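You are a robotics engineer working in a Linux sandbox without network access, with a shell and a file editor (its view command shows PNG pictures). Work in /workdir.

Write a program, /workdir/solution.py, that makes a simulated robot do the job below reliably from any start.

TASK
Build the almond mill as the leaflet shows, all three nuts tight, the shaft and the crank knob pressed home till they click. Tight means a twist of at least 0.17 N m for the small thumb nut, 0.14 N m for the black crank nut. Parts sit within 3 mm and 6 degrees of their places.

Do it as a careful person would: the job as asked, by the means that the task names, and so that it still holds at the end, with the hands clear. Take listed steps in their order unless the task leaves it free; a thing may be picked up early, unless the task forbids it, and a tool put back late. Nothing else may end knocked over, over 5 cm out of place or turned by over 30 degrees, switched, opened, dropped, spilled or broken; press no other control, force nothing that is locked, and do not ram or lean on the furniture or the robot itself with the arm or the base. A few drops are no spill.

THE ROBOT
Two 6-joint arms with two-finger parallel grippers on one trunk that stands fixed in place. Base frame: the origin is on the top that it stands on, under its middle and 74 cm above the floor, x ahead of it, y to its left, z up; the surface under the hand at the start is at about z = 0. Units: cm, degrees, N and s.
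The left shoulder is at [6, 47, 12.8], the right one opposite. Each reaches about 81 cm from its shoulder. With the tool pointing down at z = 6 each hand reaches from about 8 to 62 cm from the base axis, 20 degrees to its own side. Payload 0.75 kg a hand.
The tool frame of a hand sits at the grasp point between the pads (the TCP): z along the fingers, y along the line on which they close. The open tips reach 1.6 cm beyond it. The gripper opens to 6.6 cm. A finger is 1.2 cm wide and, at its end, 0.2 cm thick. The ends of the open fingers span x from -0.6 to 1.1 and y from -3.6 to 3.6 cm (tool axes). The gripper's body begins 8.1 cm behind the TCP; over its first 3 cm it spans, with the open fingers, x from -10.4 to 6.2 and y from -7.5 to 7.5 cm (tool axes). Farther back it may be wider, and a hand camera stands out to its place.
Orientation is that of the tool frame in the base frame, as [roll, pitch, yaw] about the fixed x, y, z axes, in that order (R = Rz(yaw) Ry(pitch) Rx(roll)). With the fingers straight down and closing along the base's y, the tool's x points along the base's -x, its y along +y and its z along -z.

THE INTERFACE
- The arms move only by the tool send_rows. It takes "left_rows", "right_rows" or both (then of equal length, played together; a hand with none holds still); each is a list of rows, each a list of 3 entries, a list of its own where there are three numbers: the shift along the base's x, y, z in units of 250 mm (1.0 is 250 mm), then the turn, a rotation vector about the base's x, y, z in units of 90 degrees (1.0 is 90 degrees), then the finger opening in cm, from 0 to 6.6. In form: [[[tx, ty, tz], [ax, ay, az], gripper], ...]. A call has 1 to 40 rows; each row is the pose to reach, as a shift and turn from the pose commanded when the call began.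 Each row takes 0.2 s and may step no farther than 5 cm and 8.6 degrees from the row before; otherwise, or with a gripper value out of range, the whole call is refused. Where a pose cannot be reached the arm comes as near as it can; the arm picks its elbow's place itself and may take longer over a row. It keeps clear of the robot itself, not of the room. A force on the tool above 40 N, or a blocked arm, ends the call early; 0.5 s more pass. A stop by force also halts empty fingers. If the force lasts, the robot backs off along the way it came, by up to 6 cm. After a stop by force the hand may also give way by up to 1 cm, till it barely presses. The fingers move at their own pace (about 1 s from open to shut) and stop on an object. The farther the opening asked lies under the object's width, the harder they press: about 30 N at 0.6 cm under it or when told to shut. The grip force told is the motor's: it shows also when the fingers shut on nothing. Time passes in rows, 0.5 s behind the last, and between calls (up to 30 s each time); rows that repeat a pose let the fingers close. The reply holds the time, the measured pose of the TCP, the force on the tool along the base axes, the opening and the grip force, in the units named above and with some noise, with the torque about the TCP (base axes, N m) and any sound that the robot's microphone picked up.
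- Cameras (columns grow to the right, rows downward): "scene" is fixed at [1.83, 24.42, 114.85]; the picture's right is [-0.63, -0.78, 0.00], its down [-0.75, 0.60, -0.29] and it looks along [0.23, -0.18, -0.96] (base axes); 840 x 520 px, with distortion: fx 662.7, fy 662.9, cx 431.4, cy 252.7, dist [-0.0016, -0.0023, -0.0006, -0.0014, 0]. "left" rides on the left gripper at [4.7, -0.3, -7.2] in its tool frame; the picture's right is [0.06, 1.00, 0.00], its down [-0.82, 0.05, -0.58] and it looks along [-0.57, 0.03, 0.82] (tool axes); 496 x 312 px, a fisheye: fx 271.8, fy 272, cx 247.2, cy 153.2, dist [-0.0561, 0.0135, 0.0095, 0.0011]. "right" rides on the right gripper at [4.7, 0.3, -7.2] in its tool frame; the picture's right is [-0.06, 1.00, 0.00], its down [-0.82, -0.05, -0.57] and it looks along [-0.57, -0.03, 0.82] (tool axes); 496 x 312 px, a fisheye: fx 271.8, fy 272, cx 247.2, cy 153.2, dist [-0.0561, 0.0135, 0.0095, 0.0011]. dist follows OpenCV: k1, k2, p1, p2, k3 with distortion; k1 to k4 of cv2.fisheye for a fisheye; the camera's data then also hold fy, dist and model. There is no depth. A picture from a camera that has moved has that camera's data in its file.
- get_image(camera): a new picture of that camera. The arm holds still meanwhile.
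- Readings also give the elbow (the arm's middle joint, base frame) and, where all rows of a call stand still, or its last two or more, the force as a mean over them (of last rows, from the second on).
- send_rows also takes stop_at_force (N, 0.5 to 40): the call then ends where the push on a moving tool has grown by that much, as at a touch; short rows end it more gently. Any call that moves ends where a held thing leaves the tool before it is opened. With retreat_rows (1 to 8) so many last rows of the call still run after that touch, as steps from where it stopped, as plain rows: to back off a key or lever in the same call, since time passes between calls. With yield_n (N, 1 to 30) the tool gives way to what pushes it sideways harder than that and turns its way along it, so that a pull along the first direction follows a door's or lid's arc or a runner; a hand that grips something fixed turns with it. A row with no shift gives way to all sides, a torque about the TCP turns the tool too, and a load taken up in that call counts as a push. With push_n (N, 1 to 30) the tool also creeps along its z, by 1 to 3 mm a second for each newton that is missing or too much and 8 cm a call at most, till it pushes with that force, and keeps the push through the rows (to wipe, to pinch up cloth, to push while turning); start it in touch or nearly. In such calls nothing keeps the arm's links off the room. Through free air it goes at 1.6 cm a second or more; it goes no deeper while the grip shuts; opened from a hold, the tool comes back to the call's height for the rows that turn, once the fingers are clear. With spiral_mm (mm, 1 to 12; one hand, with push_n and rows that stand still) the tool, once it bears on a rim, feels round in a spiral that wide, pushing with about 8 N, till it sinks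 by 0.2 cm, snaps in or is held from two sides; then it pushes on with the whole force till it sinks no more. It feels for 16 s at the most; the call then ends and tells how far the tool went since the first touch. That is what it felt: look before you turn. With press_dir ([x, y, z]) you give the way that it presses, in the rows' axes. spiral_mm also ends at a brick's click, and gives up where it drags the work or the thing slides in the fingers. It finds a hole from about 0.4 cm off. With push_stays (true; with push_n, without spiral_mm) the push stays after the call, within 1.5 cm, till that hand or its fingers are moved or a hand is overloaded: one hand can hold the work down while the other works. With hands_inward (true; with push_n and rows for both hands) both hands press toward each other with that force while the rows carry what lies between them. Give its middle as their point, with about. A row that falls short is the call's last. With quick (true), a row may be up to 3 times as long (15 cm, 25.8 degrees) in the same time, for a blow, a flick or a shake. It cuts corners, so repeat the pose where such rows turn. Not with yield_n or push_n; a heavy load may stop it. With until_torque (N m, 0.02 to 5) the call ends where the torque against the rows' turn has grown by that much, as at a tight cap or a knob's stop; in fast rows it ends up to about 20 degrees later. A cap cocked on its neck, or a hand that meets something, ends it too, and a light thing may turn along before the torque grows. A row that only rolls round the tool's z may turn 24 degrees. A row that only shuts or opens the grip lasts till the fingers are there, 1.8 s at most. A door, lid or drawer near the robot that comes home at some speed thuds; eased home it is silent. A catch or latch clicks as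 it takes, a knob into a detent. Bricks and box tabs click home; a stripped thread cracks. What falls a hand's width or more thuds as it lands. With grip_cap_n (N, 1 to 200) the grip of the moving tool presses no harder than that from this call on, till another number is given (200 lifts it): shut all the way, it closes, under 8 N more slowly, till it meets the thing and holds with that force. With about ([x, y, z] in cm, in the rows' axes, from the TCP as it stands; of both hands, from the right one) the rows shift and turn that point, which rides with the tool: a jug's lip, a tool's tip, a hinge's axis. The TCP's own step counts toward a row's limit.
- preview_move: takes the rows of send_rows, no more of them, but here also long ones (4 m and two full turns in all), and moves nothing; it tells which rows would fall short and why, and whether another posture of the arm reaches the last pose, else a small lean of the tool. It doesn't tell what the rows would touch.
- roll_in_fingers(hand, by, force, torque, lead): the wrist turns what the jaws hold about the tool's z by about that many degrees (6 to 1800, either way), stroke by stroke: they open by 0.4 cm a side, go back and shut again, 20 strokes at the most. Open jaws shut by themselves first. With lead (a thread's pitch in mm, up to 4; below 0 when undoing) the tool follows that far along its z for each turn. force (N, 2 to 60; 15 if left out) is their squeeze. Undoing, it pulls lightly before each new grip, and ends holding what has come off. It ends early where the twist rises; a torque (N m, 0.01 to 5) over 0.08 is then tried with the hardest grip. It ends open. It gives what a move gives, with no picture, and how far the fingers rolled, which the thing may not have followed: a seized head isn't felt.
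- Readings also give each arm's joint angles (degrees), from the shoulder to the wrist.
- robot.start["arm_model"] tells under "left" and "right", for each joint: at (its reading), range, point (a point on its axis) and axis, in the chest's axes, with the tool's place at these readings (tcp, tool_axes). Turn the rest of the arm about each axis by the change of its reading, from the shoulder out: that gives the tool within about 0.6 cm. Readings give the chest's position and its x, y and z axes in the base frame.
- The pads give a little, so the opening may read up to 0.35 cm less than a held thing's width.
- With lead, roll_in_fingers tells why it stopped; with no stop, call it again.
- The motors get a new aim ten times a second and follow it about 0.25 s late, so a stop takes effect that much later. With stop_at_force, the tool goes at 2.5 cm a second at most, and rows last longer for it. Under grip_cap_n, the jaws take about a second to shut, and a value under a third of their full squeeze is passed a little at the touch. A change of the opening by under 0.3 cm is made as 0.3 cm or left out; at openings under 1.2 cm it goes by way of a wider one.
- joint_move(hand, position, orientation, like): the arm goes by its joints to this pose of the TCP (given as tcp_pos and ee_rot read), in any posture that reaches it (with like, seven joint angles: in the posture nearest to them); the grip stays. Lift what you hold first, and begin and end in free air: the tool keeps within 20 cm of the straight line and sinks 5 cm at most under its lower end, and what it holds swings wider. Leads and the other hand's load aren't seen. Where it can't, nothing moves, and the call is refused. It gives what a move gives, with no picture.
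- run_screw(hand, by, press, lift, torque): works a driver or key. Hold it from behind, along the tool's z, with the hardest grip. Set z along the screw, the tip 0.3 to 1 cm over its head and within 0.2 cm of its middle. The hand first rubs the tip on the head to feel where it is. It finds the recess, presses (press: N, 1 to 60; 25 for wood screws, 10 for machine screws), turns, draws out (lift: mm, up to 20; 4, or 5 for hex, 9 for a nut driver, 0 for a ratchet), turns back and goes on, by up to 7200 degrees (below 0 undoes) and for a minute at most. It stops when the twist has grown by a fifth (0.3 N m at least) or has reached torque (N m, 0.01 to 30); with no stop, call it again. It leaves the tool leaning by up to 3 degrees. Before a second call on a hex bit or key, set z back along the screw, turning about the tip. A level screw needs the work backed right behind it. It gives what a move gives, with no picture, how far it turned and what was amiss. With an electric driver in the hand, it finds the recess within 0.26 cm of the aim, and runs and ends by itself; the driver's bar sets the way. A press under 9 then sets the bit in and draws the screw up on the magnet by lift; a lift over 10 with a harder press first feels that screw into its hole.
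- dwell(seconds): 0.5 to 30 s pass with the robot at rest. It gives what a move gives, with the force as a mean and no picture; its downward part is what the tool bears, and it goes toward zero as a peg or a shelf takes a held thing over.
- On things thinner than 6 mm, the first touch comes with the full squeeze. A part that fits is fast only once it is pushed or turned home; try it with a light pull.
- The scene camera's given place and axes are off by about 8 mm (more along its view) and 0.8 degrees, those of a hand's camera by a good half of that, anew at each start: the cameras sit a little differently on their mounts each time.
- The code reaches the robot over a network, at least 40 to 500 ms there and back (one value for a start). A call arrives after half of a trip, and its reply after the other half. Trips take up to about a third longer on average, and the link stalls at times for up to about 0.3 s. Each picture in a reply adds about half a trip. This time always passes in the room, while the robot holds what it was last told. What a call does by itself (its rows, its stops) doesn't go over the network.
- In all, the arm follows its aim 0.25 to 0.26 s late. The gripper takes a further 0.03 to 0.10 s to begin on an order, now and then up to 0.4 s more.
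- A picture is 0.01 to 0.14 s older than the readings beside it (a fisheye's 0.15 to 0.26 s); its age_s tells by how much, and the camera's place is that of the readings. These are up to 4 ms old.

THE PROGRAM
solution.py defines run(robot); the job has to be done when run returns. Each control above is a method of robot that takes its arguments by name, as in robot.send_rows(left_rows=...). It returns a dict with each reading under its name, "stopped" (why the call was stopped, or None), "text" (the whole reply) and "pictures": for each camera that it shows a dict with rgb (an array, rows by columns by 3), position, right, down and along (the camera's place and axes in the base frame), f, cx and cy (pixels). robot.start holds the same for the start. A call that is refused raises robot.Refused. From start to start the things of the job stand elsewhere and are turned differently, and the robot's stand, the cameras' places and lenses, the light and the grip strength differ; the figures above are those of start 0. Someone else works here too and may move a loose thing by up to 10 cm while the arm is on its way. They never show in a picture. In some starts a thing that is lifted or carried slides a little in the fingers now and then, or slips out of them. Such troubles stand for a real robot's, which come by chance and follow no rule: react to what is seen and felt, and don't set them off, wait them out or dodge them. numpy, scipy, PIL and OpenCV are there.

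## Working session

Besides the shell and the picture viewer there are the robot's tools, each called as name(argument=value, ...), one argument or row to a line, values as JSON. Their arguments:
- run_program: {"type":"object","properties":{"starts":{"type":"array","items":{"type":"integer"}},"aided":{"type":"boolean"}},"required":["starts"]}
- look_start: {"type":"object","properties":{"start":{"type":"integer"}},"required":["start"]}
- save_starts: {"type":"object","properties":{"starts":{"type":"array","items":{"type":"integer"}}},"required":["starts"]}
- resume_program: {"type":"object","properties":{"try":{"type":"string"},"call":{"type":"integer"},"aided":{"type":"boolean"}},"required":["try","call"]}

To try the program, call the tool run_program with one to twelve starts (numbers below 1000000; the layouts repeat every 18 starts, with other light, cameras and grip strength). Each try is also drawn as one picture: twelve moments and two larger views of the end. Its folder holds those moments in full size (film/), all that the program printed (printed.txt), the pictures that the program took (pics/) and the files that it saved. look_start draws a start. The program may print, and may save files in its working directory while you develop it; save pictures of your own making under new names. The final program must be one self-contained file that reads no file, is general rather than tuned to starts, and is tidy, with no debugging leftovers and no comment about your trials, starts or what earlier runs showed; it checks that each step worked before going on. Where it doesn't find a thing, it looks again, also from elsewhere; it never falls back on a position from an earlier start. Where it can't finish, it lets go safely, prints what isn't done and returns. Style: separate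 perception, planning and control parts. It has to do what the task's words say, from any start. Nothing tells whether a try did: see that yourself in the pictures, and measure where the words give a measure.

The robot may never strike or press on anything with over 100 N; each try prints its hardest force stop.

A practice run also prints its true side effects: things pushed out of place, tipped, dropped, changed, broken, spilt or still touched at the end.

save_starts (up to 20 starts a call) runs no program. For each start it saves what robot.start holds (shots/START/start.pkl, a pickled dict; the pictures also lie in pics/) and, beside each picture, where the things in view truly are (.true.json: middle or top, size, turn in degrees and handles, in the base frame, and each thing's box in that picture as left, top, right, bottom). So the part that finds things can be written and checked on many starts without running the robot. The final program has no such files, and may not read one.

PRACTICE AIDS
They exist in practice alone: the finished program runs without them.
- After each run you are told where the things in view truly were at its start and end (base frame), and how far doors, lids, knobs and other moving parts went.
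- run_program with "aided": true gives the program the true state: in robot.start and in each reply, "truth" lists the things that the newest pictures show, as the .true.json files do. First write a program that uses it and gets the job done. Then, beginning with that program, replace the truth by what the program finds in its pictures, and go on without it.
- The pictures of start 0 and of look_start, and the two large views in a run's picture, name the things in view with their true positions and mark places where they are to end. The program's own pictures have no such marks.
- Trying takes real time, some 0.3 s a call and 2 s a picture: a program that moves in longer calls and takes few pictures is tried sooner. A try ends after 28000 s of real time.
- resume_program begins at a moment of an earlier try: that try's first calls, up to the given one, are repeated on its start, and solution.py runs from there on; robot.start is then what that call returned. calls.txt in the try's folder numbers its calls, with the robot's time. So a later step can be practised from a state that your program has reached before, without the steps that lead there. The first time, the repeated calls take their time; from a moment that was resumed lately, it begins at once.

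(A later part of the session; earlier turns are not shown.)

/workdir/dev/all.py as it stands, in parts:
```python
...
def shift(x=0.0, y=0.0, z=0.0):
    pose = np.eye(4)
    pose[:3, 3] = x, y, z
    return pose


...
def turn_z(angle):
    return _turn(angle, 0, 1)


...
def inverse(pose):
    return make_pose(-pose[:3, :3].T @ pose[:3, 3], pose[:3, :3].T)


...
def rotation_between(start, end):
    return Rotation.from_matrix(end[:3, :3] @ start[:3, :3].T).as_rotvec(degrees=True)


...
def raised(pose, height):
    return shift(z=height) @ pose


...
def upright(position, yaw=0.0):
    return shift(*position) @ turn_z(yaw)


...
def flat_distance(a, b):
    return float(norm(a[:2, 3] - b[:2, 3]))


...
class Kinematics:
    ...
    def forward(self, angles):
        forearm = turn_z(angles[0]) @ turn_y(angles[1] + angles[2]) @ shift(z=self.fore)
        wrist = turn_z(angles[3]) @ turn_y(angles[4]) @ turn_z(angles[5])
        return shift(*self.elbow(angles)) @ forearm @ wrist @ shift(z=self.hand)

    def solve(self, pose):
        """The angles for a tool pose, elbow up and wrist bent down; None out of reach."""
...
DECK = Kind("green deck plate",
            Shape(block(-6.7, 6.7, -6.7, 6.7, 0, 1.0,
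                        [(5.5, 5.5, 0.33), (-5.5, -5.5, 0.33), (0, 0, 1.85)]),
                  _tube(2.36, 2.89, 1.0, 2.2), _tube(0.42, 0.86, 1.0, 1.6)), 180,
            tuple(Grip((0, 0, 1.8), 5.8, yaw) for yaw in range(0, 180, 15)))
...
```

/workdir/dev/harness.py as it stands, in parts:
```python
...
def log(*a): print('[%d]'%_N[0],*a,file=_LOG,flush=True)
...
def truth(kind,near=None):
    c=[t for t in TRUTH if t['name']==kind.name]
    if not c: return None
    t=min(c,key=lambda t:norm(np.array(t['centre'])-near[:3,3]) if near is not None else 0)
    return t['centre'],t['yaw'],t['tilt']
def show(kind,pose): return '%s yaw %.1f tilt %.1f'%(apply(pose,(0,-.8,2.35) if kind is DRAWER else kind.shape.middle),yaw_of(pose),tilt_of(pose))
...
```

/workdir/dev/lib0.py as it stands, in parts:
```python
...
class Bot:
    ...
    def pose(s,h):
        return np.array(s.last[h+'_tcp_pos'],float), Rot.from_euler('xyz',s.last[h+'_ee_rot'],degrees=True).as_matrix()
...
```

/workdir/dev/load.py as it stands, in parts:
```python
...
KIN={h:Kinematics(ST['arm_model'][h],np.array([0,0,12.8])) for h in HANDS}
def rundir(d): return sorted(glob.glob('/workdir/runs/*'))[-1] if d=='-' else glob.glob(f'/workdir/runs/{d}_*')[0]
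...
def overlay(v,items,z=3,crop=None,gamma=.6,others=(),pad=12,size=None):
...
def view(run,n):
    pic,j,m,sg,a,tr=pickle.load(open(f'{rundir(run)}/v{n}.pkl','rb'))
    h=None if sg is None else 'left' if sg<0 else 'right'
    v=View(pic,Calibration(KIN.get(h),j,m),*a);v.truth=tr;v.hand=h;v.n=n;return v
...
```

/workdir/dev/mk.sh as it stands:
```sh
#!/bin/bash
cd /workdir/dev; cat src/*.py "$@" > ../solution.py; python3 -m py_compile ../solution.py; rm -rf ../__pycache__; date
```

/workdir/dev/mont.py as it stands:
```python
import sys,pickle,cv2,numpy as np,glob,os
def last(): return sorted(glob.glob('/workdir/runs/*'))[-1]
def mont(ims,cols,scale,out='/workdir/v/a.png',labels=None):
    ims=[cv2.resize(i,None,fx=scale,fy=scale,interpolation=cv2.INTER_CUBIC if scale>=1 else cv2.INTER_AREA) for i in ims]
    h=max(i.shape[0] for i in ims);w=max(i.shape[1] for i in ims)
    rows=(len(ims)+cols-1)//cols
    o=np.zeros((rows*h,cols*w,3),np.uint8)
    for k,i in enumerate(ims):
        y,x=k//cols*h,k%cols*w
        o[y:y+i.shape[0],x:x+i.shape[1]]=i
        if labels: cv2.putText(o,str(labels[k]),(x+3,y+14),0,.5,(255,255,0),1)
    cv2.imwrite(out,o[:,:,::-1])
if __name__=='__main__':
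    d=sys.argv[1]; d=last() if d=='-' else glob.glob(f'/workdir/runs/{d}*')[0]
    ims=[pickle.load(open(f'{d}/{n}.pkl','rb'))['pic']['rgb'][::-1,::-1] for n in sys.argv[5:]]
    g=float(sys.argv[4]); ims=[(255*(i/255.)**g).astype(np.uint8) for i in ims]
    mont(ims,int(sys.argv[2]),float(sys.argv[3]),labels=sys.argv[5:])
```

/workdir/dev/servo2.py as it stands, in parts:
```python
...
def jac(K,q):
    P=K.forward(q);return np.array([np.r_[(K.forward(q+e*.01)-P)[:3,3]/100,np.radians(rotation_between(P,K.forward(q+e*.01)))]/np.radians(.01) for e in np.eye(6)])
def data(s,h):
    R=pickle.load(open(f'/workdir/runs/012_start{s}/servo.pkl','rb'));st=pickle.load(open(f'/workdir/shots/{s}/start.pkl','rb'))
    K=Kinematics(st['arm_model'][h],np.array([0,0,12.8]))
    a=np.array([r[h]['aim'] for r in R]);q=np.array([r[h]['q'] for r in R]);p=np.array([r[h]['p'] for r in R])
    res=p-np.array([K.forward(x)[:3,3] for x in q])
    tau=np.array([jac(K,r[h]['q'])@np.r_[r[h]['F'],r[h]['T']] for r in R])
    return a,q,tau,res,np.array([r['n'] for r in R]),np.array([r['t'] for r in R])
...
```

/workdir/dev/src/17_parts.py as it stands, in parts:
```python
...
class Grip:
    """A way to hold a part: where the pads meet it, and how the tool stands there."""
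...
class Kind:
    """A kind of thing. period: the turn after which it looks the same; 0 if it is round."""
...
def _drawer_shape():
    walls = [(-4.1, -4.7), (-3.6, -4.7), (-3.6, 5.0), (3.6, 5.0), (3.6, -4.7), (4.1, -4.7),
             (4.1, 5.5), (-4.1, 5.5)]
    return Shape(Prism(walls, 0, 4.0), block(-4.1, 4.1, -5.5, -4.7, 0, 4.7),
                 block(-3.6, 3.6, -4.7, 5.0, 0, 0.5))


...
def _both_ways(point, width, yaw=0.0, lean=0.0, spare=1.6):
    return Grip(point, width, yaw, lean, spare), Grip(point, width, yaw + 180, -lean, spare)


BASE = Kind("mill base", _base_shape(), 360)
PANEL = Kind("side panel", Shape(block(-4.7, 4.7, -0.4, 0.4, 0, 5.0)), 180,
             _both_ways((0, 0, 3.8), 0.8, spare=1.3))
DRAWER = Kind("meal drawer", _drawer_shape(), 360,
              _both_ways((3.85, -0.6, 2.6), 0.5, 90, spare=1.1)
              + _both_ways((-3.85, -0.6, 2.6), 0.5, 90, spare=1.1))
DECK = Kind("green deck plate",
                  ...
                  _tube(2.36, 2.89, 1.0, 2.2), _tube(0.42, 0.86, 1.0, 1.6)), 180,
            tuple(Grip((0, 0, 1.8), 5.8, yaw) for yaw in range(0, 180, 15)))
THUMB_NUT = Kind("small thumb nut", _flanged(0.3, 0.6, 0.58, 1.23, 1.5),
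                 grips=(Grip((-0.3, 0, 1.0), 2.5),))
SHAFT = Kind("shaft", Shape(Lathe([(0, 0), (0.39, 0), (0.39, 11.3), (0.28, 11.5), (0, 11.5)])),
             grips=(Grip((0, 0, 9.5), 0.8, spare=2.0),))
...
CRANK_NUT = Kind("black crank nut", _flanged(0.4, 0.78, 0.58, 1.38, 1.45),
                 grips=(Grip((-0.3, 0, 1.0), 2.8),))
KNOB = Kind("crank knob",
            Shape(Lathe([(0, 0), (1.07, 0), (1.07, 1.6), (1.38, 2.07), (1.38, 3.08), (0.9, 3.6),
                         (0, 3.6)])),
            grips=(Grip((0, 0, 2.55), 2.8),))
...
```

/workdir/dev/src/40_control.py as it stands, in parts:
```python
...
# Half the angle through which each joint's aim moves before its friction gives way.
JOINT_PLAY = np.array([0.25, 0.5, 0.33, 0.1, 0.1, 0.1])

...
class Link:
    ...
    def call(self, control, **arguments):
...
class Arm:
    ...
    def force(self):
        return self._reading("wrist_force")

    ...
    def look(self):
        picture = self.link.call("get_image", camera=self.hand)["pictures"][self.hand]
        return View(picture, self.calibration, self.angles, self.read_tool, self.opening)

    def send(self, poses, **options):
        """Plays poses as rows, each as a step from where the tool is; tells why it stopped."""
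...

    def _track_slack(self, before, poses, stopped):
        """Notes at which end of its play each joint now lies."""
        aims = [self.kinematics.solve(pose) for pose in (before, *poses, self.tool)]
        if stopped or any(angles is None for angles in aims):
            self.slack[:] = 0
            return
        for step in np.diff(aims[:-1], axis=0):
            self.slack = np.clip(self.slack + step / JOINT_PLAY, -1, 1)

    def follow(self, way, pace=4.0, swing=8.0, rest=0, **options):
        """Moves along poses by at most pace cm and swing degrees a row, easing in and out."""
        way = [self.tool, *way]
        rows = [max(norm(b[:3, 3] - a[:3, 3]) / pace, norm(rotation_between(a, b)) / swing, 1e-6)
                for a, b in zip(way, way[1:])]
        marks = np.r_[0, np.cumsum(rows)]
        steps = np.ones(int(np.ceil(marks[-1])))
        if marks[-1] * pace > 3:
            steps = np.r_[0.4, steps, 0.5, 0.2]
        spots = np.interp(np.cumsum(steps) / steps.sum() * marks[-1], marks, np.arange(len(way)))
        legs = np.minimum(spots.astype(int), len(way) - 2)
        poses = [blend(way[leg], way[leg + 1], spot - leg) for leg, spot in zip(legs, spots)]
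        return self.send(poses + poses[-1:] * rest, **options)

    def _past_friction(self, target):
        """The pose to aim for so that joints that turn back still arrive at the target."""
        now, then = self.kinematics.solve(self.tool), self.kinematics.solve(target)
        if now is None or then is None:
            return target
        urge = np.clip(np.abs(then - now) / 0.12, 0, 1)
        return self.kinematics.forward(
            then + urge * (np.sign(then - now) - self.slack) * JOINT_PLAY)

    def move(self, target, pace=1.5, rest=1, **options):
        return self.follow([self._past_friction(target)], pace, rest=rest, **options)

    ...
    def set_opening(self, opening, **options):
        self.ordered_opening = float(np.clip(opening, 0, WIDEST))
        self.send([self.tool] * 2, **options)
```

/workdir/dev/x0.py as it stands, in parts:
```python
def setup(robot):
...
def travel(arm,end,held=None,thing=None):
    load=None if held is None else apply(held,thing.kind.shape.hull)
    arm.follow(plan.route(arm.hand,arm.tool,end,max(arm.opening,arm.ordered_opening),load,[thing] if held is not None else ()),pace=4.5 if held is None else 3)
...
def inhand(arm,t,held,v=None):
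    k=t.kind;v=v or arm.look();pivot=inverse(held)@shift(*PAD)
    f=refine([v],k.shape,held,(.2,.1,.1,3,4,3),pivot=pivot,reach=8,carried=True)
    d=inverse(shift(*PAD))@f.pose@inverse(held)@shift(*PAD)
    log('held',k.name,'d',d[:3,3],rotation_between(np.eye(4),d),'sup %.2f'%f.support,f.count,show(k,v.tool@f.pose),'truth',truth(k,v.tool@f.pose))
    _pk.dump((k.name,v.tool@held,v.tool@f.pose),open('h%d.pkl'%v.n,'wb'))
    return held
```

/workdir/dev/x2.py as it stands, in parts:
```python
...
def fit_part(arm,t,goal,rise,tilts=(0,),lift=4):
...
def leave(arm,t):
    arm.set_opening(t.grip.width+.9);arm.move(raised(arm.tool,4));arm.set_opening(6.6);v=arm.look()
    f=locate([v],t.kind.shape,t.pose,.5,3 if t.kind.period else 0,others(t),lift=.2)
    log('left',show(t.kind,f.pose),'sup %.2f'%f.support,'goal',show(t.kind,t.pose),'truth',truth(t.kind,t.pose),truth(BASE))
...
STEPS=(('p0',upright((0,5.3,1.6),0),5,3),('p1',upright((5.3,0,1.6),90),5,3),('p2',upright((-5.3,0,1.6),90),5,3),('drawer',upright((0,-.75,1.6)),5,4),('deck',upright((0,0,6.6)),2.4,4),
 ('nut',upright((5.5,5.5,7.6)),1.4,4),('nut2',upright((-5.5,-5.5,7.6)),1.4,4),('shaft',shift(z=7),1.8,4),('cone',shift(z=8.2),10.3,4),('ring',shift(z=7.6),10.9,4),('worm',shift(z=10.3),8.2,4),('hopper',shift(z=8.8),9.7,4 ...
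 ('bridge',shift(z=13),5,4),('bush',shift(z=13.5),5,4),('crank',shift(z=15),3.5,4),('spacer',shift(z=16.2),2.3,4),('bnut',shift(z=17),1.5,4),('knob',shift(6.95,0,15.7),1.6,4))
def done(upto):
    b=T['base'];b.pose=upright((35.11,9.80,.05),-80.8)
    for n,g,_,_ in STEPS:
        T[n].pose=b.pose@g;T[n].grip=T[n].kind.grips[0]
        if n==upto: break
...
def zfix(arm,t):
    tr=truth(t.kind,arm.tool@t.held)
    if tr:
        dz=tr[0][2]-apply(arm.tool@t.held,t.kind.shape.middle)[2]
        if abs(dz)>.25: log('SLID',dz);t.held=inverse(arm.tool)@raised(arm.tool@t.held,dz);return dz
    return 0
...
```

View /workdir/v/a.png

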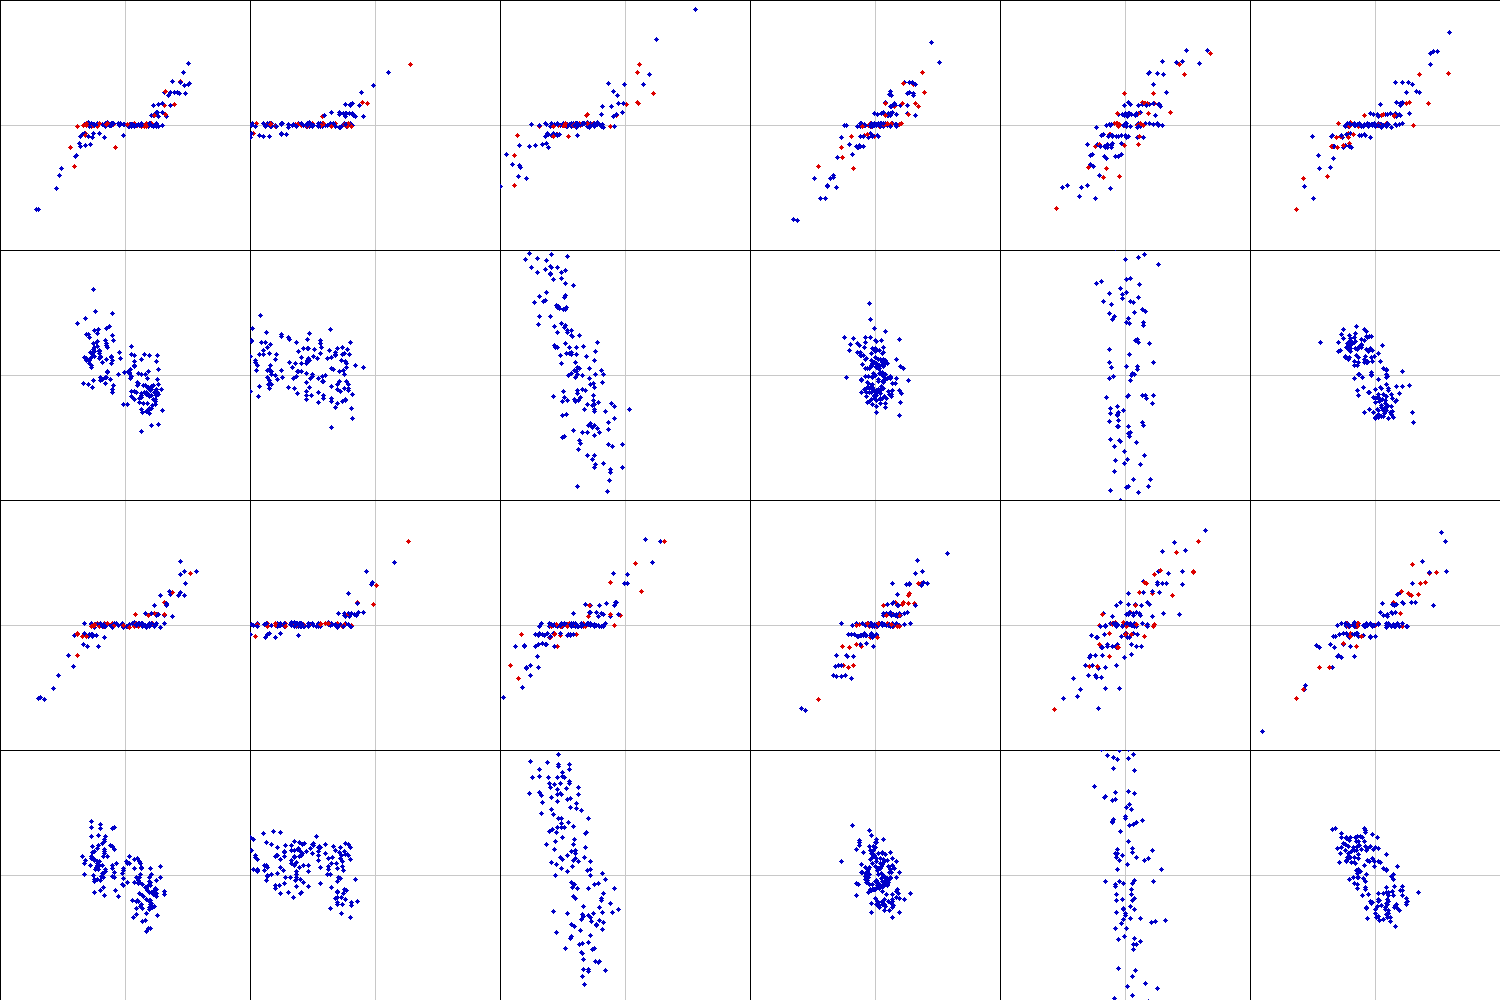

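```bash
cd /workdir/dev; cat > t.py <<'E'
from servo2 import *
for s,h in ((0,'left'),(1,'left'),(2,'right')):
    a,q,tau,res,n,t=data(s,h);K=KIN[h];R=pickle.load(open(f'/workdir/runs/012_start{s}/servo.pkl','rb'))
    rr=[]
    for j in range(6):
        e=a[1:,j]-q[:-1,j];dq=np.diff(q[:,j])
        f=lambda x:(e-x[0])-np.clip(e-x[0],-x[1],x[1])*(1-x[2])-dq
        r=least_squares(f,[np.median(e),.3,.05],loss='soft_l1',f_scale=.1);rr.append(-r.fun)
    rr=np.array(rr).T;print(np.corrcoef(rr.T));J=jac(K,q[0])[:,:3]*100*np.pi/180;print('cart',(rr@J).std(0))
    da=np.diff(a,axis=0);X=np.c_[da,np.ones(149)];B=np.linalg.lstsq(X,rr,rcond=None)[0];print('on da');print(B.T,(rr-X@B).std(0))
    print('autocorr',np.array([np.corrcoef(rr[1:,j],rr[:-1,j])[0,1] for j in range(6)]))
    F=np.array([np.r_[r[h]['F'],r[h]['T']] for r in R]);X=np.c_[a-q,np.ones(150)];t3=F[:,:3]@jac(K,q[0])[:3,:3].T
    B=np.linalg.lstsq(X,t3,rcond=None)[0];print(B.T,(t3-X@B).std(0))
a,q,*_=data(1,'left')
print(np.c_[a[:50,4]-88,q[:50,4]-88,(a-q)[:50,4],a[:50,2]-78,q[:50,2]-78,(a-q)[:50,2]].T)
E
python3 t.py
```

```text
[[ 1.    0.07  0.01 -0.37 -0.13  0.07]
 [ 0.07  1.   -0.2  -0.04  0.21  0.05]
 [ 0.01 -0.2   1.   -0.17 -0.44  0.11]
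 [-0.37 -0.04 -0.17  1.    0.11 -0.27]
 [-0.13  0.21 -0.44  0.11  1.   -0.07]
 [ 0.07  0.05  0.11 -0.27 -0.07  1.  ]]
cart [0.05 0.04 0.05]
on da
[[ 0.02 -0.   -0.01  0.03  0.   -0.01 -0.  ]
 [-0.01 -0.03 -0.04  0.01 -0.02 -0.01 -0.  ]
 [ 0.03 -0.01 -0.   -0.03  0.    0.   -0.  ]
 [ 0.02 -0.01 -0.   -0.02 -0.05  0.    0.  ]
 [-0.01 -0.06 -0.08  0.01 -0.    0.01 -0.  ]
 [-0.02 -0.01  0.01  0.04  0.01  0.   -0.01]] [0.06 0.06 0.08 0.1  0.15 0.1 ]
autocorr [ 0.06 -0.03  0.12 -0.08 -0.03  0.07]
[[-0.68  0.01  0.05 -0.32 -0.04 -0.12  0.07]
 [ 0.28 -0.74 -2.04  0.12 -0.72 -0.22 -1.69]
 [ 0.4   1.35 -4.03  0.5  -2.98 -0.28 -1.01]] [0.23 0.34 0.65]
[[ 1.   -0.02  0.08 -0.39  0.01  0.17]
 [-0.02  1.   -0.13 -0.03  0.2  -0.01]
 [ 0.08 -0.13  1.   -0.04 -0.42  0.04]
 [-0.39 -0.03 -0.04  1.   -0.03 -0.22]
 [ 0.01  0.2  -0.42 -0.03  1.    0.1 ]
 [ 0.17 -0.01  0.04 -0.22  0.1   1.  ]]
cart [0.05 0.05 0.06]
on da
[[ 0.02 -0.   -0.02  0.04  0.    0.    0.  ]
 [ 0.   -0.   -0.03 -0.    0.    0.01 -0.  ]
 [-0.02  0.03  0.01  0.04  0.02 -0.03  0.  ]
 [ 0.02 -0.07  0.05 -0.01 -0.01 -0.01  0.  ]
 [ 0.08  0.07 -0.1   0.02  0.04  0.07 -0.01]
 [ 0.08  0.03 -0.    0.07 -0.04 -0.03 -0.  ]] [0.06 0.05 0.09 0.1  0.17 0.1 ]
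autocorr [ 0.05 -0.12  0.11 -0.08  0.13  0.06]
[[-0.65 -0.09 -0.06 -0.46 -0.13 -0.11 -0.12]
 [ 0.15 -0.73 -1.99 -0.13 -1.29  0.04 -1.62]
 [ 0.19  1.24 -4.14 -0.28 -4.16 -0.16 -1.13]] [0.21 0.32 0.59]
[[ 1.   -0.1  -0.12 -0.25  0.07  0.34]
 [-0.1   1.   -0.14 -0.09  0.14 -0.03]
 [-0.12 -0.14  1.    0.15 -0.36  0.16]
 [-0.25 -0.09  0.15  1.   -0.07 -0.25]
 [ 0.07  0.14 -0.36 -0.07  1.   -0.12]
 [ 0.34 -0.03  0.16 -0.25 -0.12  1.  ]]
cart [0.05 0.05 0.05]
on da
[[ 0.01 -0.01  0.02  0.03 -0.03  0.01 -0.  ]
 [ 0.01 -0.03  0.02 -0.05  0.    0.03 -0.  ]
 [-0.02  0.02  0.01 -0.    0.03  0.02 -0.  ]
 [-0.02  0.02  0.    0.08 -0.01 -0.01 -0.01]
 [ 0.01 -0.05 -0.13 -0.03 -0.06 -0.03 -0.01]
 [-0.03  0.05  0.03  0.06 -0.05 -0.   -0.01]] [0.07 0.07 0.06 0.13 0.12 0.11]
autocorr [ 0.03 -0.14  0.06 -0.03  0.15  0.06]
[[-0.52 -0.03  0.09 -0.52  0.02 -0.22  0.08]
 [-0.08 -0.8  -1.44  0.1  -0.38 -0.04 -1.17]
 [-0.24  1.17 -3.37  0.11 -2.21 -0.08 -0.97]] [0.19 0.19 0.49]
[[ 0.8   1.18  1.59  1.59  1.79  1.94  1.85  1.83  1.83  1.41  1.35  0.74  0.78  1.56  1.56  1.47  1.47  1.59  1.79  1.8   1.79  1.    1.    0.83  0.42  0.16  0.01
  -0.46 -0.52 -0.52 -1.22 -0.84 -0.67 -0.49  0.03  0.41  0.54  0.54  0.9   0.9   1.03  1.04  1.04  0.78  0.78  0.32  0.3  -0.1  -0.28 -0.28]
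 [ 0.7   1.4   1.5   1.5   1.7   2.1   2.1   2.2   1.7   1.8   1.4   0.9   0.9   1.6   1.6   1.6   1.6   1.6   1.7   1.6   1.9   1.1   1.3   0.8   0.5   0.1  -0.1
  -0.6  -0.8  -0.8  -1.2  -1.2  -0.8  -0.6   0.2   0.4   0.4   0.2   0.3   0.6   1.1   1.3   1.2   1.1   1.1   0.4   0.2  -0.3  -0.4  -0.4 ]
 [ 0.1  -0.22  0.09  0.09  0.09 -0.16 -0.25 -0.37  0.13 -0.39 -0.05 -0.16 -0.12 -0.04 -0.04 -0.13 -0.13 -0.01  0.09  0.2  -0.11 -0.1  -0.3   0.03 -0.08  0.06  0.11
   0.14  0.28  0.28 -0.02  0.36  0.13  0.11 -0.17  0.01  0.14  0.34  0.6   0.3  -0.07 -0.26 -0.16 -0.32 -0.32 -0.08  0.1   0.2   0.12  0.12]
 [ 0.14 -0.12 -0.27 -0.4   0.33  0.45  0.41  0.41  0.3   0.27  0.16 -0.81 -1.27 -1.26 -1.26 -1.26 -1.22 -0.8  -0.8  -0.74 -0.43 -0.36 -0.17 -0.09 -0.07  0.76  0.97
   1.03  0.95  0.95  0.9   0.56  0.56  0.61  0.78  0.96  0.96  0.96  0.94  0.87  0.44  0.39  0.35 -0.11 -0.11  0.17  0.36  0.27  0.27  0.17]
 [ 1.    0.7   0.7   0.6   0.6   1.1   1.1   1.    0.9   0.9   0.9   0.1  -0.4  -0.6  -0.6  -0.6  -0.7  -0.5  -0.4  -0.3  -0.3  -0.2   0.3   0.3   0.3   1.1   1.3
   1.4   1.5   1.5   1.5   1.5   1.5   1.5   1.4   1.4   1.4   1.6   1.7   1.7   1.3   1.1   1.1   0.6   0.6   0.6   0.8   0.8   0.8   0.8 ]
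 [-0.86 -0.82 -0.97 -1.   -0.27 -0.65 -0.69 -0.59 -0.6  -0.63 -0.74 -0.91 -0.87 -0.66 -0.66 -0.66 -0.52 -0.3  -0.4  -0.44 -0.13 -0.16 -0.47 -0.39 -0.37 -0.34 -0.33
  -0.37 -0.55 -0.55 -0.6  -0.94 -0.94 -0.89 -0.62 -0.44 -0.44 -0.64 -0.76 -0.83 -0.86 -0.71 -0.75 -0.71 -0.71 -0.43 -0.44 -0.53 -0.53 -0.63]]
```

```bash
cd /workdir/dev
python3 - <<'E'
s=open('src/40_control.py').read()
s=s.replace("JOINT_PLAY = np.array([0.25, 0.5, 0.33, 0.1, 0.1, 0.1])","JOINT_PLAY = np.array([0.28, 0.45, 0.3, 0.1, 0.03, 0.2])")
a=s.index("    def _track_slack");b=s.index("    def follow")
s=s[:a]+'''    def _track_slack(self, before, poses, stopped):
        """Notes by how much each joint's aim now leads it within its play."""
        *aims, reached = (self.kinematics.solve(pose) for pose in (before, *poses, self.tool))
        if stopped or any(angles is None for angles in (*aims, reached)):
            self.slack = np.zeros(6)
            return
        measured = self.slack + aims[-1] - reached
        for step in np.diff(aims, axis=0):
            self.slack = np.clip(self.slack + step, -JOINT_PLAY, JOINT_PLAY)
        stuck = np.abs(reached - aims[0]) < 0.25
        if np.abs(reached - aims[0]).max() < 5:
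            self.slack[stuck] = np.clip(measured, -JOINT_PLAY, JOINT_PLAY)[stuck]

'''+s[b:]
s=s.replace('''        return self.kinematics.forward(
            then + urge * (np.sign(then - now) - self.slack) * JOINT_PLAY)''','''        return self.kinematics.forward(
            then + urge * (np.sign(then - now) * JOINT_PLAY - self.slack))''')
open('src/40_control.py','w').write(s)
s=open('src/17_parts.py').read()
s=s.replace("tuple(Grip((0, 0, 1.8), 5.8, yaw) for yaw in range(0, 180, 15)))","(Grip((0, 0, 1.8), 5.8, -45),))")
open('src/17_parts.py','w').write(s)
E
cat >> x2.py <<'E'
def jiggle(arm,target,rows=24,amp=(1.3,.8,1.2),per=(12,4.8,8)):
    K=arm.kinematics;a=K.solve(arm.tool);b=K.solve(target);lead=K.solve(arm._past_friction(target))-b
    k=np.arange(1,rows+1)[:,None];Q=a+lead+(b-a)*k/rows
    Q[:,3:]+=np.array(amp)*np.sin(2*np.pi*k/np.array(per))
    return arm.send([K.forward(q) for q in Q]+[K.forward(Q[-1])])
def hover(arm,target,tol=.08):
    for h in (2,.9,.35):
        if arm.tool[2,3]>target[2,3]+h+.2: arm.move(raised(target,h))
    for k in range(3):
        h=arm.tool[2,3]-target[2,3]
        if h<.15 and flat_distance(arm.tool,target)<tol: break
        arm.move(raised(target,min(0,h)))
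def lower(arm,t,tool,rise):
    tool=raised(tool,-zfix(arm,t))
    hover(arm,raised(tool,rise+.25))
    log('hover',t.kind.name,'believed',show(t.kind,arm.tool@t.held),'truth',truth(t.kind,arm.tool@t.held),'base',truth(BASE))
    def rep(s):
        h=arm.tool[2,3]-tool[2,3];log(s,'h %.2f'%h,'xy',(arm.tool-tool)[:2,3],'F',arm.force,'truth',truth(t.kind,arm.tool@t.held),truth(BASE));return h
    h=rep('at')
    if t.kind not in (PANEL,DRAWER):
        v=arm.look();_pk.dump((t.kind.name,v.tool@t.held,T['base'].pose),open('h%d.pkl'%v.n,'wb'))
    spir=0
    for k in range(25):
        if h>rise-.35 or arm.force[2]>5: jiggle(arm,raised(tool,h-.3));h=rep('jig')
        else: arm.move(raised(tool,max(h-1.5,.3 if h>.55 else -.15)),pace=.6);h=rep('down')
        if h<0 or (h<.25 and arm.force[2]>5): return True
        if arm.force[2]>8:
            if t.kind in (THUMB_NUT,CRANK_NUT,SHAFT,KNOB): return True
            spir+=1
            if spir>2: return False
            arm.send([arm.tool]*2,push_n=3,spiral_mm=3,press_dir=[0,0,-1]);h=rep('spiral');tool=shift(*(arm.tool-tool)[:2,3])@tool
E
cat > x3.py <<'E'
def run(robot):
    setup(robot);arm=arms['left'];done('p2');t=T['drawer'];arm.ordered_opening=0
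    t.held=inverse(arm.tool)@upright((14.53,11.25,3.8),-176.9)@shift(y=.8);t.grip=DRAWER.grips[0]
    _,goal,rise,_=step('drawer');t.pose=T['base'].pose@goal;tool=t.pose@inverse(t.held)
    travel(arm,raised(tool,rise+3),t.held,t)
    if not lower(arm,t,tool,rise): return
    arm.set_opening(1.0);arm.move(raised(arm.tool,5))
    for n,goal,rise,lift in STEPS[4:6]:
        t=T[n]
        if not fit_part(arm,t,goal,rise,lift=lift): return
        if n!='nut': leave(arm,t)
    for k in range(3):
        r=link.call('roll_in_fingers',hand='left',by=360,lead=1.5,torque=.22);log(truth(t.kind,t.pose),truth(BASE))
    arm.look()
E
python3 - <<'E'
s=open('x0.py').read()
s=s.replace("    return held\n","    return turn_z(rotation_between(np.eye(4),d)[2])@held if k.period else held\n") 
open('x0.py','w').write(s)
E
./mk.sh harness.py x0.py x2.py x3.py
```

```text
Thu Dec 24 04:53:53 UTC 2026
```

resume_program(
  try="011_start0",
  call=129,
  aided=true,
)

```text
start 0: the program ran to its end; ended at 263 s after 17 calls; force stops 0; side effects: mill drawer is still touched; mill panel1 is still touched; picture: runs/013_start0/film.png
truly, at the start (base frame, cm): mill base middle [35.1, 9.7, 4.5], turned -81.0 degrees; side panel middle [40.6, 26.5, 2.9], turned -90.0 degrees; side panel middle [44.6, 26.5, 2.9], turned -90.0 degrees; side panel middle [48.6, 26.5, 2.9], turned -90.0 degrees; meal drawer middle [14.6, 11.1, 2.4], turned -176.0 degrees; green deck plate middle [44.7, 48.4, 1.1], turned -112.0 degrees; cone burr middle [42.8, -15.3, 1.1], turned -162.0 degrees; ring burr middle [15.8, -8.7, 1.1], turned -176.0 degrees; feed worm middle [24.7, -25.8, 1.1], turned -54.0 degrees; copper hopper middle [53.8, -20.3, 2.4], turned 97.0 degrees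; black bridge middle [39.4, -25.7, 0.7], turned 146.0 degrees; brass bush middle [49.2, 7.3, 0.8], turned 128.0 degrees; mill crank middle [13.9, -1.2, 1.1], turned 178.0 degrees; copper spacer middle [18.5, -27.5, 0.4], turned 46.0 degrees; small thumb nut middle [12.6, 36.4, 0.8], turned -168.0 degrees; small thumb nut middle [22.8, 31.7, 0.8], turned -32.0 degrees
truly, at the end (base frame, cm): mill base middle [35.1, 9.7, 4.5], turned -81.0 degrees; side panel middle [40.4, 10.4, 4.1], turned -81.0 degrees; side panel middle [36.0, 4.4, 4.1], turned 9.0 degrees; side panel middle [34.4, 14.9, 4.1], turned 9.0 degrees; meal drawer middle [33.6, 9.7, 4.8], turned -81.0 degrees; green deck plate middle [44.7, 48.4, 1.1], turned -112.0 degrees; cone burr middle [42.8, -15.3, 1.1], turned -162.0 degrees; ring burr middle [15.8, -8.7, 1.1], turned -176.0 degrees; feed worm middle [24.7, -25.8, 1.1], turned -54.0 degrees; copper hopper middle [53.8, -20.3, 2.4], turned 97.0 degrees; black bridge middle [39.4, -25.7, 0.7], turned 146.0 degrees; brass bush middle [49.2, 7.3, 0.8], turned 128.0 degrees; mill crank middle [13.9, -1.2, 1.1], turned 178.0 degrees; copper spacer middle [18.5, -27.5, 0.4], turned 46.0 degrees; small thumb nut middle [12.6, 36.4, 0.8], turned -168.0 degrees; mill shaft middle [47.6, -3.5, 6.1], turned -90.0 degrees
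```

```bash
cd /workdir; d=$(ls -d runs/* | tail -1); echo $d; grep -v '\. send l [0-9]*  t' $d/log.txt | cut -c1-360
```

```text
runs/013_start0
[6] hover meal drawer believed [33.56  9.56  9.35] yaw -80.7 tilt 0.2 truth ([33.6, 9.6, 9.3], -81.0, 0) base ([35.1, 9.7, 4.5], -81.0, 0)
[6] at h 5.36 xy [-0.02  0.01] F [ 0.5 -0.9  2.5] truth ([33.6, 9.6, 9.3], -81.0, 0) ([35.1, 9.7, 4.5], -81.0, 0)
[7] jig h 4.83 xy [-0.05 -0.04] F [-0.3 -0.5  1.1] truth ([33.6, 9.6, 8.8], -81.0, 1) ([35.1, 9.7, 4.5], -81.0, 0)
[8] jig h 4.38 xy [-0.05  0.05] F [ 2.7 -3.6  2. ] truth ([33.6, 9.6, 8.3], -81.0, 1) ([35.1, 9.7, 4.5], -81.0, 0)
[9] down h 3.14 xy [-0.01 -0.03] F [-0.1 -2.   2.3] truth ([33.6, 9.6, 7.1], -81.0, 1) ([35.1, 9.7, 4.5], -81.0, 0)
[10] down h 1.67 xy [0.04 0.02] F [ 0.1 -2.2  1.8] truth ([33.7, 9.6, 5.6], -81.0, 1) ([35.1, 9.7, 4.5], -81.0, 0)
[11] down h 0.91 xy [0.09 0.09] F [ 0.1 -0.9 12.2] truth ([33.7, 9.7, 4.8], -81.0, 1) ([35.1, 9.7, 4.5], -81.0, 0)
[12]    . send l 2 {'push_n': 3, 'spiral_mm': 3, 'press_dir': [0, 0, -1]} t 232.3 [34.66, 5.74, 5.79] F [0.4, 0.2, 1.6] Tz -0.04 w 0.42 29.5 the left tool went since the first touch: [-0.02, 0.03, -0.09] stopped in row 2 (left hand): it sank and bears again, or is held from two sides; the commanded pose is now the measured one
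[12] spiral h 0.83 xy [0.05 0.12] F [0.4 0.2 1.6] truth ([33.7, 9.7, 4.7], -81.0, 1) ([35.1, 9.7, 4.5], -81.0, 0)
[13] down h 0.84 xy [ 0.01 -0.02] F [-7.2 11.   3.9] truth ([33.7, 9.7, 4.7], -81.0, 1) ([35.1, 9.7, 4.5], -81.0, 0)
[14] down h 0.84 xy [ 0.02 -0.02] F [-7.3 12.1  9.9] truth ([33.7, 9.7, 4.7], -81.0, 1) ([35.1, 9.7, 4.5], -81.0, 0)
[15]    . send l 2 {'push_n': 3, 'spiral_mm': 3, 'press_dir': [0, 0, -1]} t 251.8 [34.69, 5.67, 5.9] F [3.2, 0.7, 8.7] Tz 0.36 w 0.42 29.3 the left tool went since the first touch: [0.0, -0.03, 0.08]
[15] spiral h 0.91 xy [ 0.03 -0.05] F [3.2 0.7 8.7] truth ([33.7, 9.7, 4.8], -81.0, 1) ([35.1, 9.7, 4.5], -81.0, 0)
[16] jig h 0.90 xy [-0.03  0.01] F [-3.3  7.4  6.6] truth ([33.7, 9.7, 4.8], -81.0, 1) ([35.1, 9.7, 4.5], -81.0, 0)
[17] jig h 0.86 xy [-0.04  0.01] F [-7.2 14.2  9.7] truth ([33.6, 9.7, 4.8], -81.0, 1) ([35.1, 9.7, 4.5], -81.0, 0)
```

```bash
cd /workdir/dev; python3 - <<'E'
s=open('src/17_parts.py').read()
s=s.replace('''DRAWER = Kind("meal drawer", _drawer_shape(), 360,
              _both_ways((3.85, -0.6, 2.6), 0.5, 90, spare=1.1)
              + _both_ways((-3.85, -0.6, 2.6), 0.5, 90, spare=1.1))''','''DRAWER = Kind("meal drawer", _drawer_shape(), 360, _both_ways((0, -5.1, 3.8), 0.8))''').replace('Kind("shaft",','Kind("mill shaft",')
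open('src/17_parts.py','w').write(s)
E
cat > x3.py <<'E'
def run(robot):
    setup(robot);arm=arms['left'];done('drawer');arm.ordered_opening=0;arm.move(raised(arm.tool,1.3))
    arm.set_opening(.8);arm.move(raised(arm.tool,5))
    for n,goal,rise,lift in STEPS[4:6]:
        t=T[n]
        if not fit_part(arm,t,goal,rise,lift=lift): return
        if n!='nut': leave(arm,t)
    for k in range(3):
        r=link.call('roll_in_fingers',hand='left',by=360,lead=1.5,torque=.22);log(truth(t.kind,t.pose),truth(BASE))
    arm.look()
E
./mk.sh harness.py x0.py x2.py x3.py
```

```text
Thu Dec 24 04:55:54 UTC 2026
```

resume_program(
  try="013_start0",
  call=140,
  aided=true,
)

```text
start 0: the program ran to its end; ended at 462 s after 58 calls; force stops 0; side effects: none; picture: runs/014_start0/film.png
truly, at the start (base frame, cm): mill base middle [35.1, 9.7, 4.5], turned -81.0 degrees; side panel middle [40.6, 26.5, 2.9], turned -90.0 degrees; side panel middle [44.6, 26.5, 2.9], turned -90.0 degrees; side panel middle [48.6, 26.5, 2.9], turned -90.0 degrees; meal drawer middle [14.6, 11.1, 2.4], turned -176.0 degrees; green deck plate middle [44.7, 48.4, 1.1], turned -112.0 degrees; cone burr middle [42.8, -15.3, 1.1], turned -162.0 degrees; ring burr middle [15.8, -8.7, 1.1], turned -176.0 degrees; feed worm middle [24.7, -25.8, 1.1], turned -54.0 degrees; copper hopper middle [53.8, -20.3, 2.4], turned 97.0 degrees; black bridge middle [39.4, -25.7, 0.7], turned 146.0 degrees; brass bush middle [49.2, 7.3, 0.8], turned 128.0 degrees; mill crank middle [13.9, -1.2, 1.1], turned 178.0 degrees; copper spacer middle [18.5, -27.5, 0.4], turned 46.0 degrees; small thumb nut middle [12.6, 36.4, 0.8], turned -168.0 degrees; small thumb nut middle [22.8,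 31.7, 0.8], turned -32.0 degrees
truly, at the end (base frame, cm): mill base middle [35.1, 9.8, 4.5], turned -81.0 degrees; side panel middle [36.0, 4.6, 4.1], turned 9.0 degrees; meal drawer middle [33.6, 9.7, 4.0], turned -81.0 degrees; green deck plate middle [35.0, 9.8, 7.7], turned 99.0 degrees; cone burr middle [42.8, -15.3, 1.1], turned -162.0 degrees; ring burr middle [15.8, -8.7, 1.1], turned -176.0 degrees; feed worm middle [24.7, -25.8, 1.1], turned -54.0 degrees; copper hopper middle [53.8, -20.3, 2.4], turned 97.0 degrees; black bridge middle [39.4, -25.7, 0.7], turned 146.0 degrees; brass bush middle [49.2, 7.3, 0.8], turned 128.0 degrees; mill crank middle [13.9, -1.2, 1.1], turned 178.0 degrees; copper spacer middle [18.5, -27.5, 0.4], turned 46.0 degrees; small thumb nut middle [12.6, 36.4, 0.8], turned -168.0 degrees; small thumb nut middle [41.4, 5.2, 8.9], turned 165.0 degrees; mill shaft middle [47.6, -3.5, 6.1], turned -90.0 degrees; crank knob middle [31.4, 39.3, 1.8], turned 166.0 degrees
```

```bash
cd /workdir; d=$(ls -d runs/* | tail -1); echo $d; grep -v '\. send l [0-9]*  t' $d/log.txt | cut -c1-420
```

```text
runs/014_start0
[3] ===== green deck plate 0.2368388865627572 0
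[6] seen green deck plate [44.5  48.59  1.19] yaw -111.3 tilt 0.1 sup 0.87 truth ([44.7, 48.4, 1.1], -112.0, 0)
[10] at grasp True [-0.04 -0.07 -0.  ] [-0.07  0.11 -0.33]
[11] closed 5.58 nominal 5.8 [-0.06 -0.07 -0.06]
[13] held green deck plate d [ 0.04  0.12 -0.02] [ 0.3  -1.62  0.51] sup 0.79 916 [44.04 48.62  4.36] yaw -112.1 tilt 0.6 truth ([44.2, 48.4, 4.2], -112.0, 0)
[18] hover green deck plate believed [35.15  9.84 10.47] yaw 99.3 tilt 0.4 truth ([35.2, 9.8, 10.4], 99.0, 2) base ([35.1, 9.7, 4.5], -81.0, 0)
[18] at h 2.72 xy [0.03 0.05] F [ 3.1 -3.6 -1.4] truth ([35.2, 9.8, 10.4], 99.0, 2) ([35.1, 9.7, 4.5], -81.0, 0)
[20] jig h 2.70 xy [ 0.03 -0.01] F [-0.8  0.4 -3.1] truth ([35.2, 9.7, 10.4], 99.0, 2) ([35.1, 9.7, 4.5], -81.0, 0)
[21] jig h 2.43 xy [ 0.05 -0.04] F [-0.2  0.8 -2.8] truth ([35.2, 9.8, 10.2], 99.0, 2) ([35.1, 9.7, 4.5], -81.0, 0)
[22] jig h 2.25 xy [-0.01  0.03] F [-0.1 -0.1 -3.4] truth ([35.1, 9.8, 10.0], 99.0, 2) ([35.1, 9.7, 4.5], -81.0, 0)
[23] jig h 1.86 xy [ 0.01 -0.02] F [-1.5  2.4 -2.7] truth ([35.1, 9.8, 9.6], 99.0, 2) ([35.1, 9.7, 4.5], -81.0, 0)
[24] down h 0.54 xy [ 0.06 -0.02] F [ 0.2 -2.  -0.1] truth ([35.2, 9.8, 8.3], 99.0, 2) ([35.1, 9.7, 4.5], -81.0, 0)
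[25] down h 0.09 xy [-0.   -0.05] F [ 1.4 -1.2  0.3] truth ([35.1, 9.7, 7.8], 98.0, 1) ([35.1, 9.7, 4.5], -81.0, 0)
[26] down h -0.01 xy [-0.02 -0.08] F [ 0.3 -0.1  3. ] truth ([35.1, 9.7, 7.7], 98.0, 0) ([35.1, 9.7, 4.5], -81.0, 0)
[26] lowered True
[30] left [35.06  9.82  7.77] yaw -81.4 tilt 0.0 sup 0.80 goal [35.11  9.8   7.75] yaw -80.8 tilt 0.0 truth ([35.1, 9.7, 7.7], 98.0, 0) ([35.1, 9.7, 4.5], -81.0, 0)
[30] ===== small thumb nut 0.9924101470337053 0
[33] seen small thumb nut [22.65 31.78  0.74] yaw 0.0 tilt 0.0 sup 0.68 truth ([22.8, 31.7, 0.8], -32.0, 0)
[38] at grasp True [0.05 0.   0.01] [-0.19 -0.15  0.11]
[39] closed 2.32 nominal 2.5 [ 0.03  0.03 -0.1 ]
[41] held small thumb nut d [-0.18  0.06  0.22] [ 0.24 -1.11 -0.27] sup 0.80 93 [22.73 31.67  4.53] yaw -0.1 tilt 1.6 truth ([22.7, 31.7, 4.8], -32.0, 0)
[45] hover small thumb nut believed [41.39  5.28 10.09] yaw -5.7 tilt 0.2 truth ([41.5, 5.1, 10.0], -37.0, 0) base ([35.1, 9.7, 4.5], -81.0, 0)
[45] at h 1.69 xy [-0.02  0.03] F [ 10.7 -14.9   0.9] truth ([41.5, 5.1, 10.0], -37.0, 0) ([35.1, 9.7, 4.5], -81.0, 0)
[47] jig h 1.49 xy [0.03 0.14] F [ 1.3 -2.6 -2.3] truth ([41.5, 5.2, 9.8], -37.0, 0) ([35.1, 9.7, 4.5], -81.0, 0)
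[48] jig h 1.69 xy [ 0.16 -0.03] F [-5.7  6.4 -2.1] truth ([41.6, 5.0, 10.0], -37.0, 1) ([35.1, 9.7, 4.5], -81.0, 0)
[49] jig h 1.33 xy [0.01 0.01] F [-4.4  3.8 -1.2] truth ([41.5, 5.1, 9.7], -37.0, 0) ([35.1, 9.7, 4.5], -81.0, 0)
[50] jig h 1.22 xy [-0.    0.03] F [ 4.9 -6.5  1.6] truth ([41.5, 5.1, 9.6], -37.0, 0) ([35.1, 9.7, 4.5], -81.0, 0)
[51] jig h 0.86 xy [-0.  0.] F [-3.6  2.6  1.9] truth ([41.5, 5.1, 9.2], -37.0, 1) ([35.1, 9.7, 4.5], -81.0, 0)
[52] down h 0.59 xy [-0.05  0.  ] F [  8.2 -10.4   7.3] truth ([41.4, 5.1, 9.0], -37.0, 0) ([35.1, 9.7, 4.5], -81.0, 0)
[53] jig h 0.48 xy [-0.06  0.  ] F [-7.  10.4  3.4] truth ([41.4, 5.1, 9.0], -36.0, 0) ([35.1, 9.7, 4.5], -81.0, 0)
[54] down h 0.43 xy [-0.05 -0.02] F [-3.6  2.3 12.7] truth ([41.4, 5.1, 8.9], -37.0, 0) ([35.1, 9.7, 4.5], -81.0, 0)
[54] lowered True
[55]    . roll l 0 {'by': 360, 'lead': 1.5, 'torque': 0.22} t 373.0 [41.42, 4.83, 9.4] F [-2.1, 3.0, 0.0] Tz 0.0 w 2.37 12.9 fingers rolled: 153.0 strokes: 5 stopped: the arm has no room for the strokes
[55] ([41.4, 5.1, 8.9], 175.0, 0) ([35.1, 9.7, 4.5], -81.0, 0)
[56]    . roll l 0 {'by': 360, 'lead': 1.5, 'torque': 0.22} t 429.1 [41.68, 4.26, 8.92] F [10.1, -12.1, -2.7] Tz 0.08 w 2.53 13.2 fingers rolled: 2.0 strokes: 2 stopped: the grip shut on nothing
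[56] ([41.4, 5.1, 8.9], 174.0, 0) ([35.1, 9.7, 4.5], -81.0, 0)
[57]    . roll l 0 {'by': 360, 'lead': 1.5, 'torque': 0.22} t 461.2 [41.56, 4.01, 11.42] F [10.0, -13.4, 2.2] Tz 0.02 w 6.56 0.0 stopped: the force on the tool changed by as much as was asked; the commanded pose is now the measured one fingers rolled: 0.0 strokes: 0
[57] ([41.4, 5.2, 8.9], 165.0, 0) ([35.1, 9.8, 4.5], -81.0, 0)
```

```bash
cd /workdir; tail -22 runs/014_start0/log.txt | cut -c1-300; cd dev; cat > t.py <<'E'
from load import *
ims=[]
for n,k in ((19,DECK),(46,THUMB_NUT)):
    v=view('014',n);_,p,b=pickle.load(open(rundir('014')+'/h%d.pkl'%n,'rb'))
    ims.append(overlay(v,[(k.shape,p),(BASE.shape,b)] if n==19 else [(k.shape,p),(DECK.shape,raised(b,6.6))],z=1.6));print(v.angles)
for n in (30,58): ims.append(overlay(view('014',n),[],z=1.6))
mont(ims,2,1)
E
python3 t.py
```

```text
[47] jig h 1.49 xy [0.03 0.14] F [ 1.3 -2.6 -2.3] truth ([41.5, 5.2, 9.8], -37.0, 0) ([35.1, 9.7, 4.5], -81.0, 0)
[48]    . send l 25  t 318.0 [41.55, 4.92, 11.02] F [-5.7, 6.4, -2.1] Tz 0.1 w 2.32 29.6
[48] jig h 1.69 xy [ 0.16 -0.03] F [-5.7  6.4 -2.1] truth ([41.6, 5.0, 10.0], -37.0, 1) ([35.1, 9.7, 4.5], -81.0, 0)
[49]    . send l 25  t 323.7 [41.4, 4.96, 10.66] F [-4.4, 3.8, -1.2] Tz 0.09 w 2.32 30.0
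[49] jig h 1.33 xy [0.01 0.01] F [-4.4  3.8 -1.2] truth ([41.5, 5.1, 9.7], -37.0, 0) ([35.1, 9.7, 4.5], -81.0, 0)
[50]    . send l 25  t 329.5 [41.39, 4.99, 10.55] F [4.9, -6.5, 1.6] Tz 0.07 w 2.32 30.2
[50] jig h 1.22 xy [-0.    0.03] F [ 4.9 -6.5  1.6] truth ([41.5, 5.1, 9.6], -37.0, 0) ([35.1, 9.7, 4.5], -81.0, 0)
[51]    . send l 25  t 335.2 [41.39, 4.96, 10.18] F [-3.6, 2.6, 1.9] Tz 0.1 w 2.32 30.2
[51] jig h 0.86 xy [-0.  0.] F [-3.6  2.6  1.9] truth ([41.5, 5.1, 9.2], -37.0, 1) ([35.1, 9.7, 4.5], -81.0, 0)
[52]    . send l 2  t 336.4 [41.34, 4.96, 9.92] F [8.2, -10.4, 7.3] Tz 0.14 w 2.32 30.9
[52] down h 0.59 xy [-0.05  0.  ] F [  8.2 -10.4   7.3] truth ([41.4, 5.1, 9.0], -37.0, 0) ([35.1, 9.7, 4.5], -81.0, 0)
[53]    . send l 25  t 342.1 [41.33, 4.96, 9.8] F [-7.0, 10.4, 3.4] Tz 0.11 w 2.32 30.2
[53] jig h 0.48 xy [-0.06  0.  ] F [-7.  10.4  3.4] truth ([41.4, 5.1, 9.0], -36.0, 0) ([35.1, 9.7, 4.5], -81.0, 0)
[54]    . send l 3  t 343.4 [41.34, 4.94, 9.76] F [-3.6, 2.3, 12.7] Tz 0.13 w 2.32 30.0
[54] down h 0.43 xy [-0.05 -0.02] F [-3.6  2.3 12.7] truth ([41.4, 5.1, 8.9], -37.0, 0) ([35.1, 9.7, 4.5], -81.0, 0)
[54] lowered True
[55]    . roll l 0 {'by': 360, 'lead': 1.5, 'torque': 0.22} t 373.0 [41.42, 4.83, 9.4] F [-2.1, 3.0, 0.0] Tz 0.0 w 2.37 12.9 fingers rolled: 153.0 strokes: 5 stopped: the arm has no room for the strokes
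[55] ([41.4, 5.1, 8.9], 175.0, 0) ([35.1, 9.7, 4.5], -81.0, 0)
[56]    . roll l 0 {'by': 360, 'lead': 1.5, 'torque': 0.22} t 429.1 [41.68, 4.26, 8.92] F [10.1, -12.1, -2.7] Tz 0.08 w 2.53 13.2 fingers rolled: 2.0 strokes: 2 stopped: the grip shut on nothing
[56] ([41.4, 5.1, 8.9], 174.0, 0) ([35.1, 9.7, 4.5], -81.0, 0)
[57]    . roll l 0 {'by': 360, 'lead': 1.5, 'torque': 0.22} t 461.2 [41.56, 4.01, 11.42] F [10.0, -13.4, 2.2] Tz 0.02 w 6.56 0.0 stopped: the force on the tool changed by as much as was asked; the commanded pose is now the measured one fingers rolled: 0.0 strokes: 0
[57] ([41.4, 5.2, 8.9], 165.0, 0) ([35.1, 9.8, 4.5], -81.0, 0)
[-52.9  24.4  76.7   1.4  78.2  72.8]
[-50.4  43.2  46.1   1.4  90.6   0.4]
```

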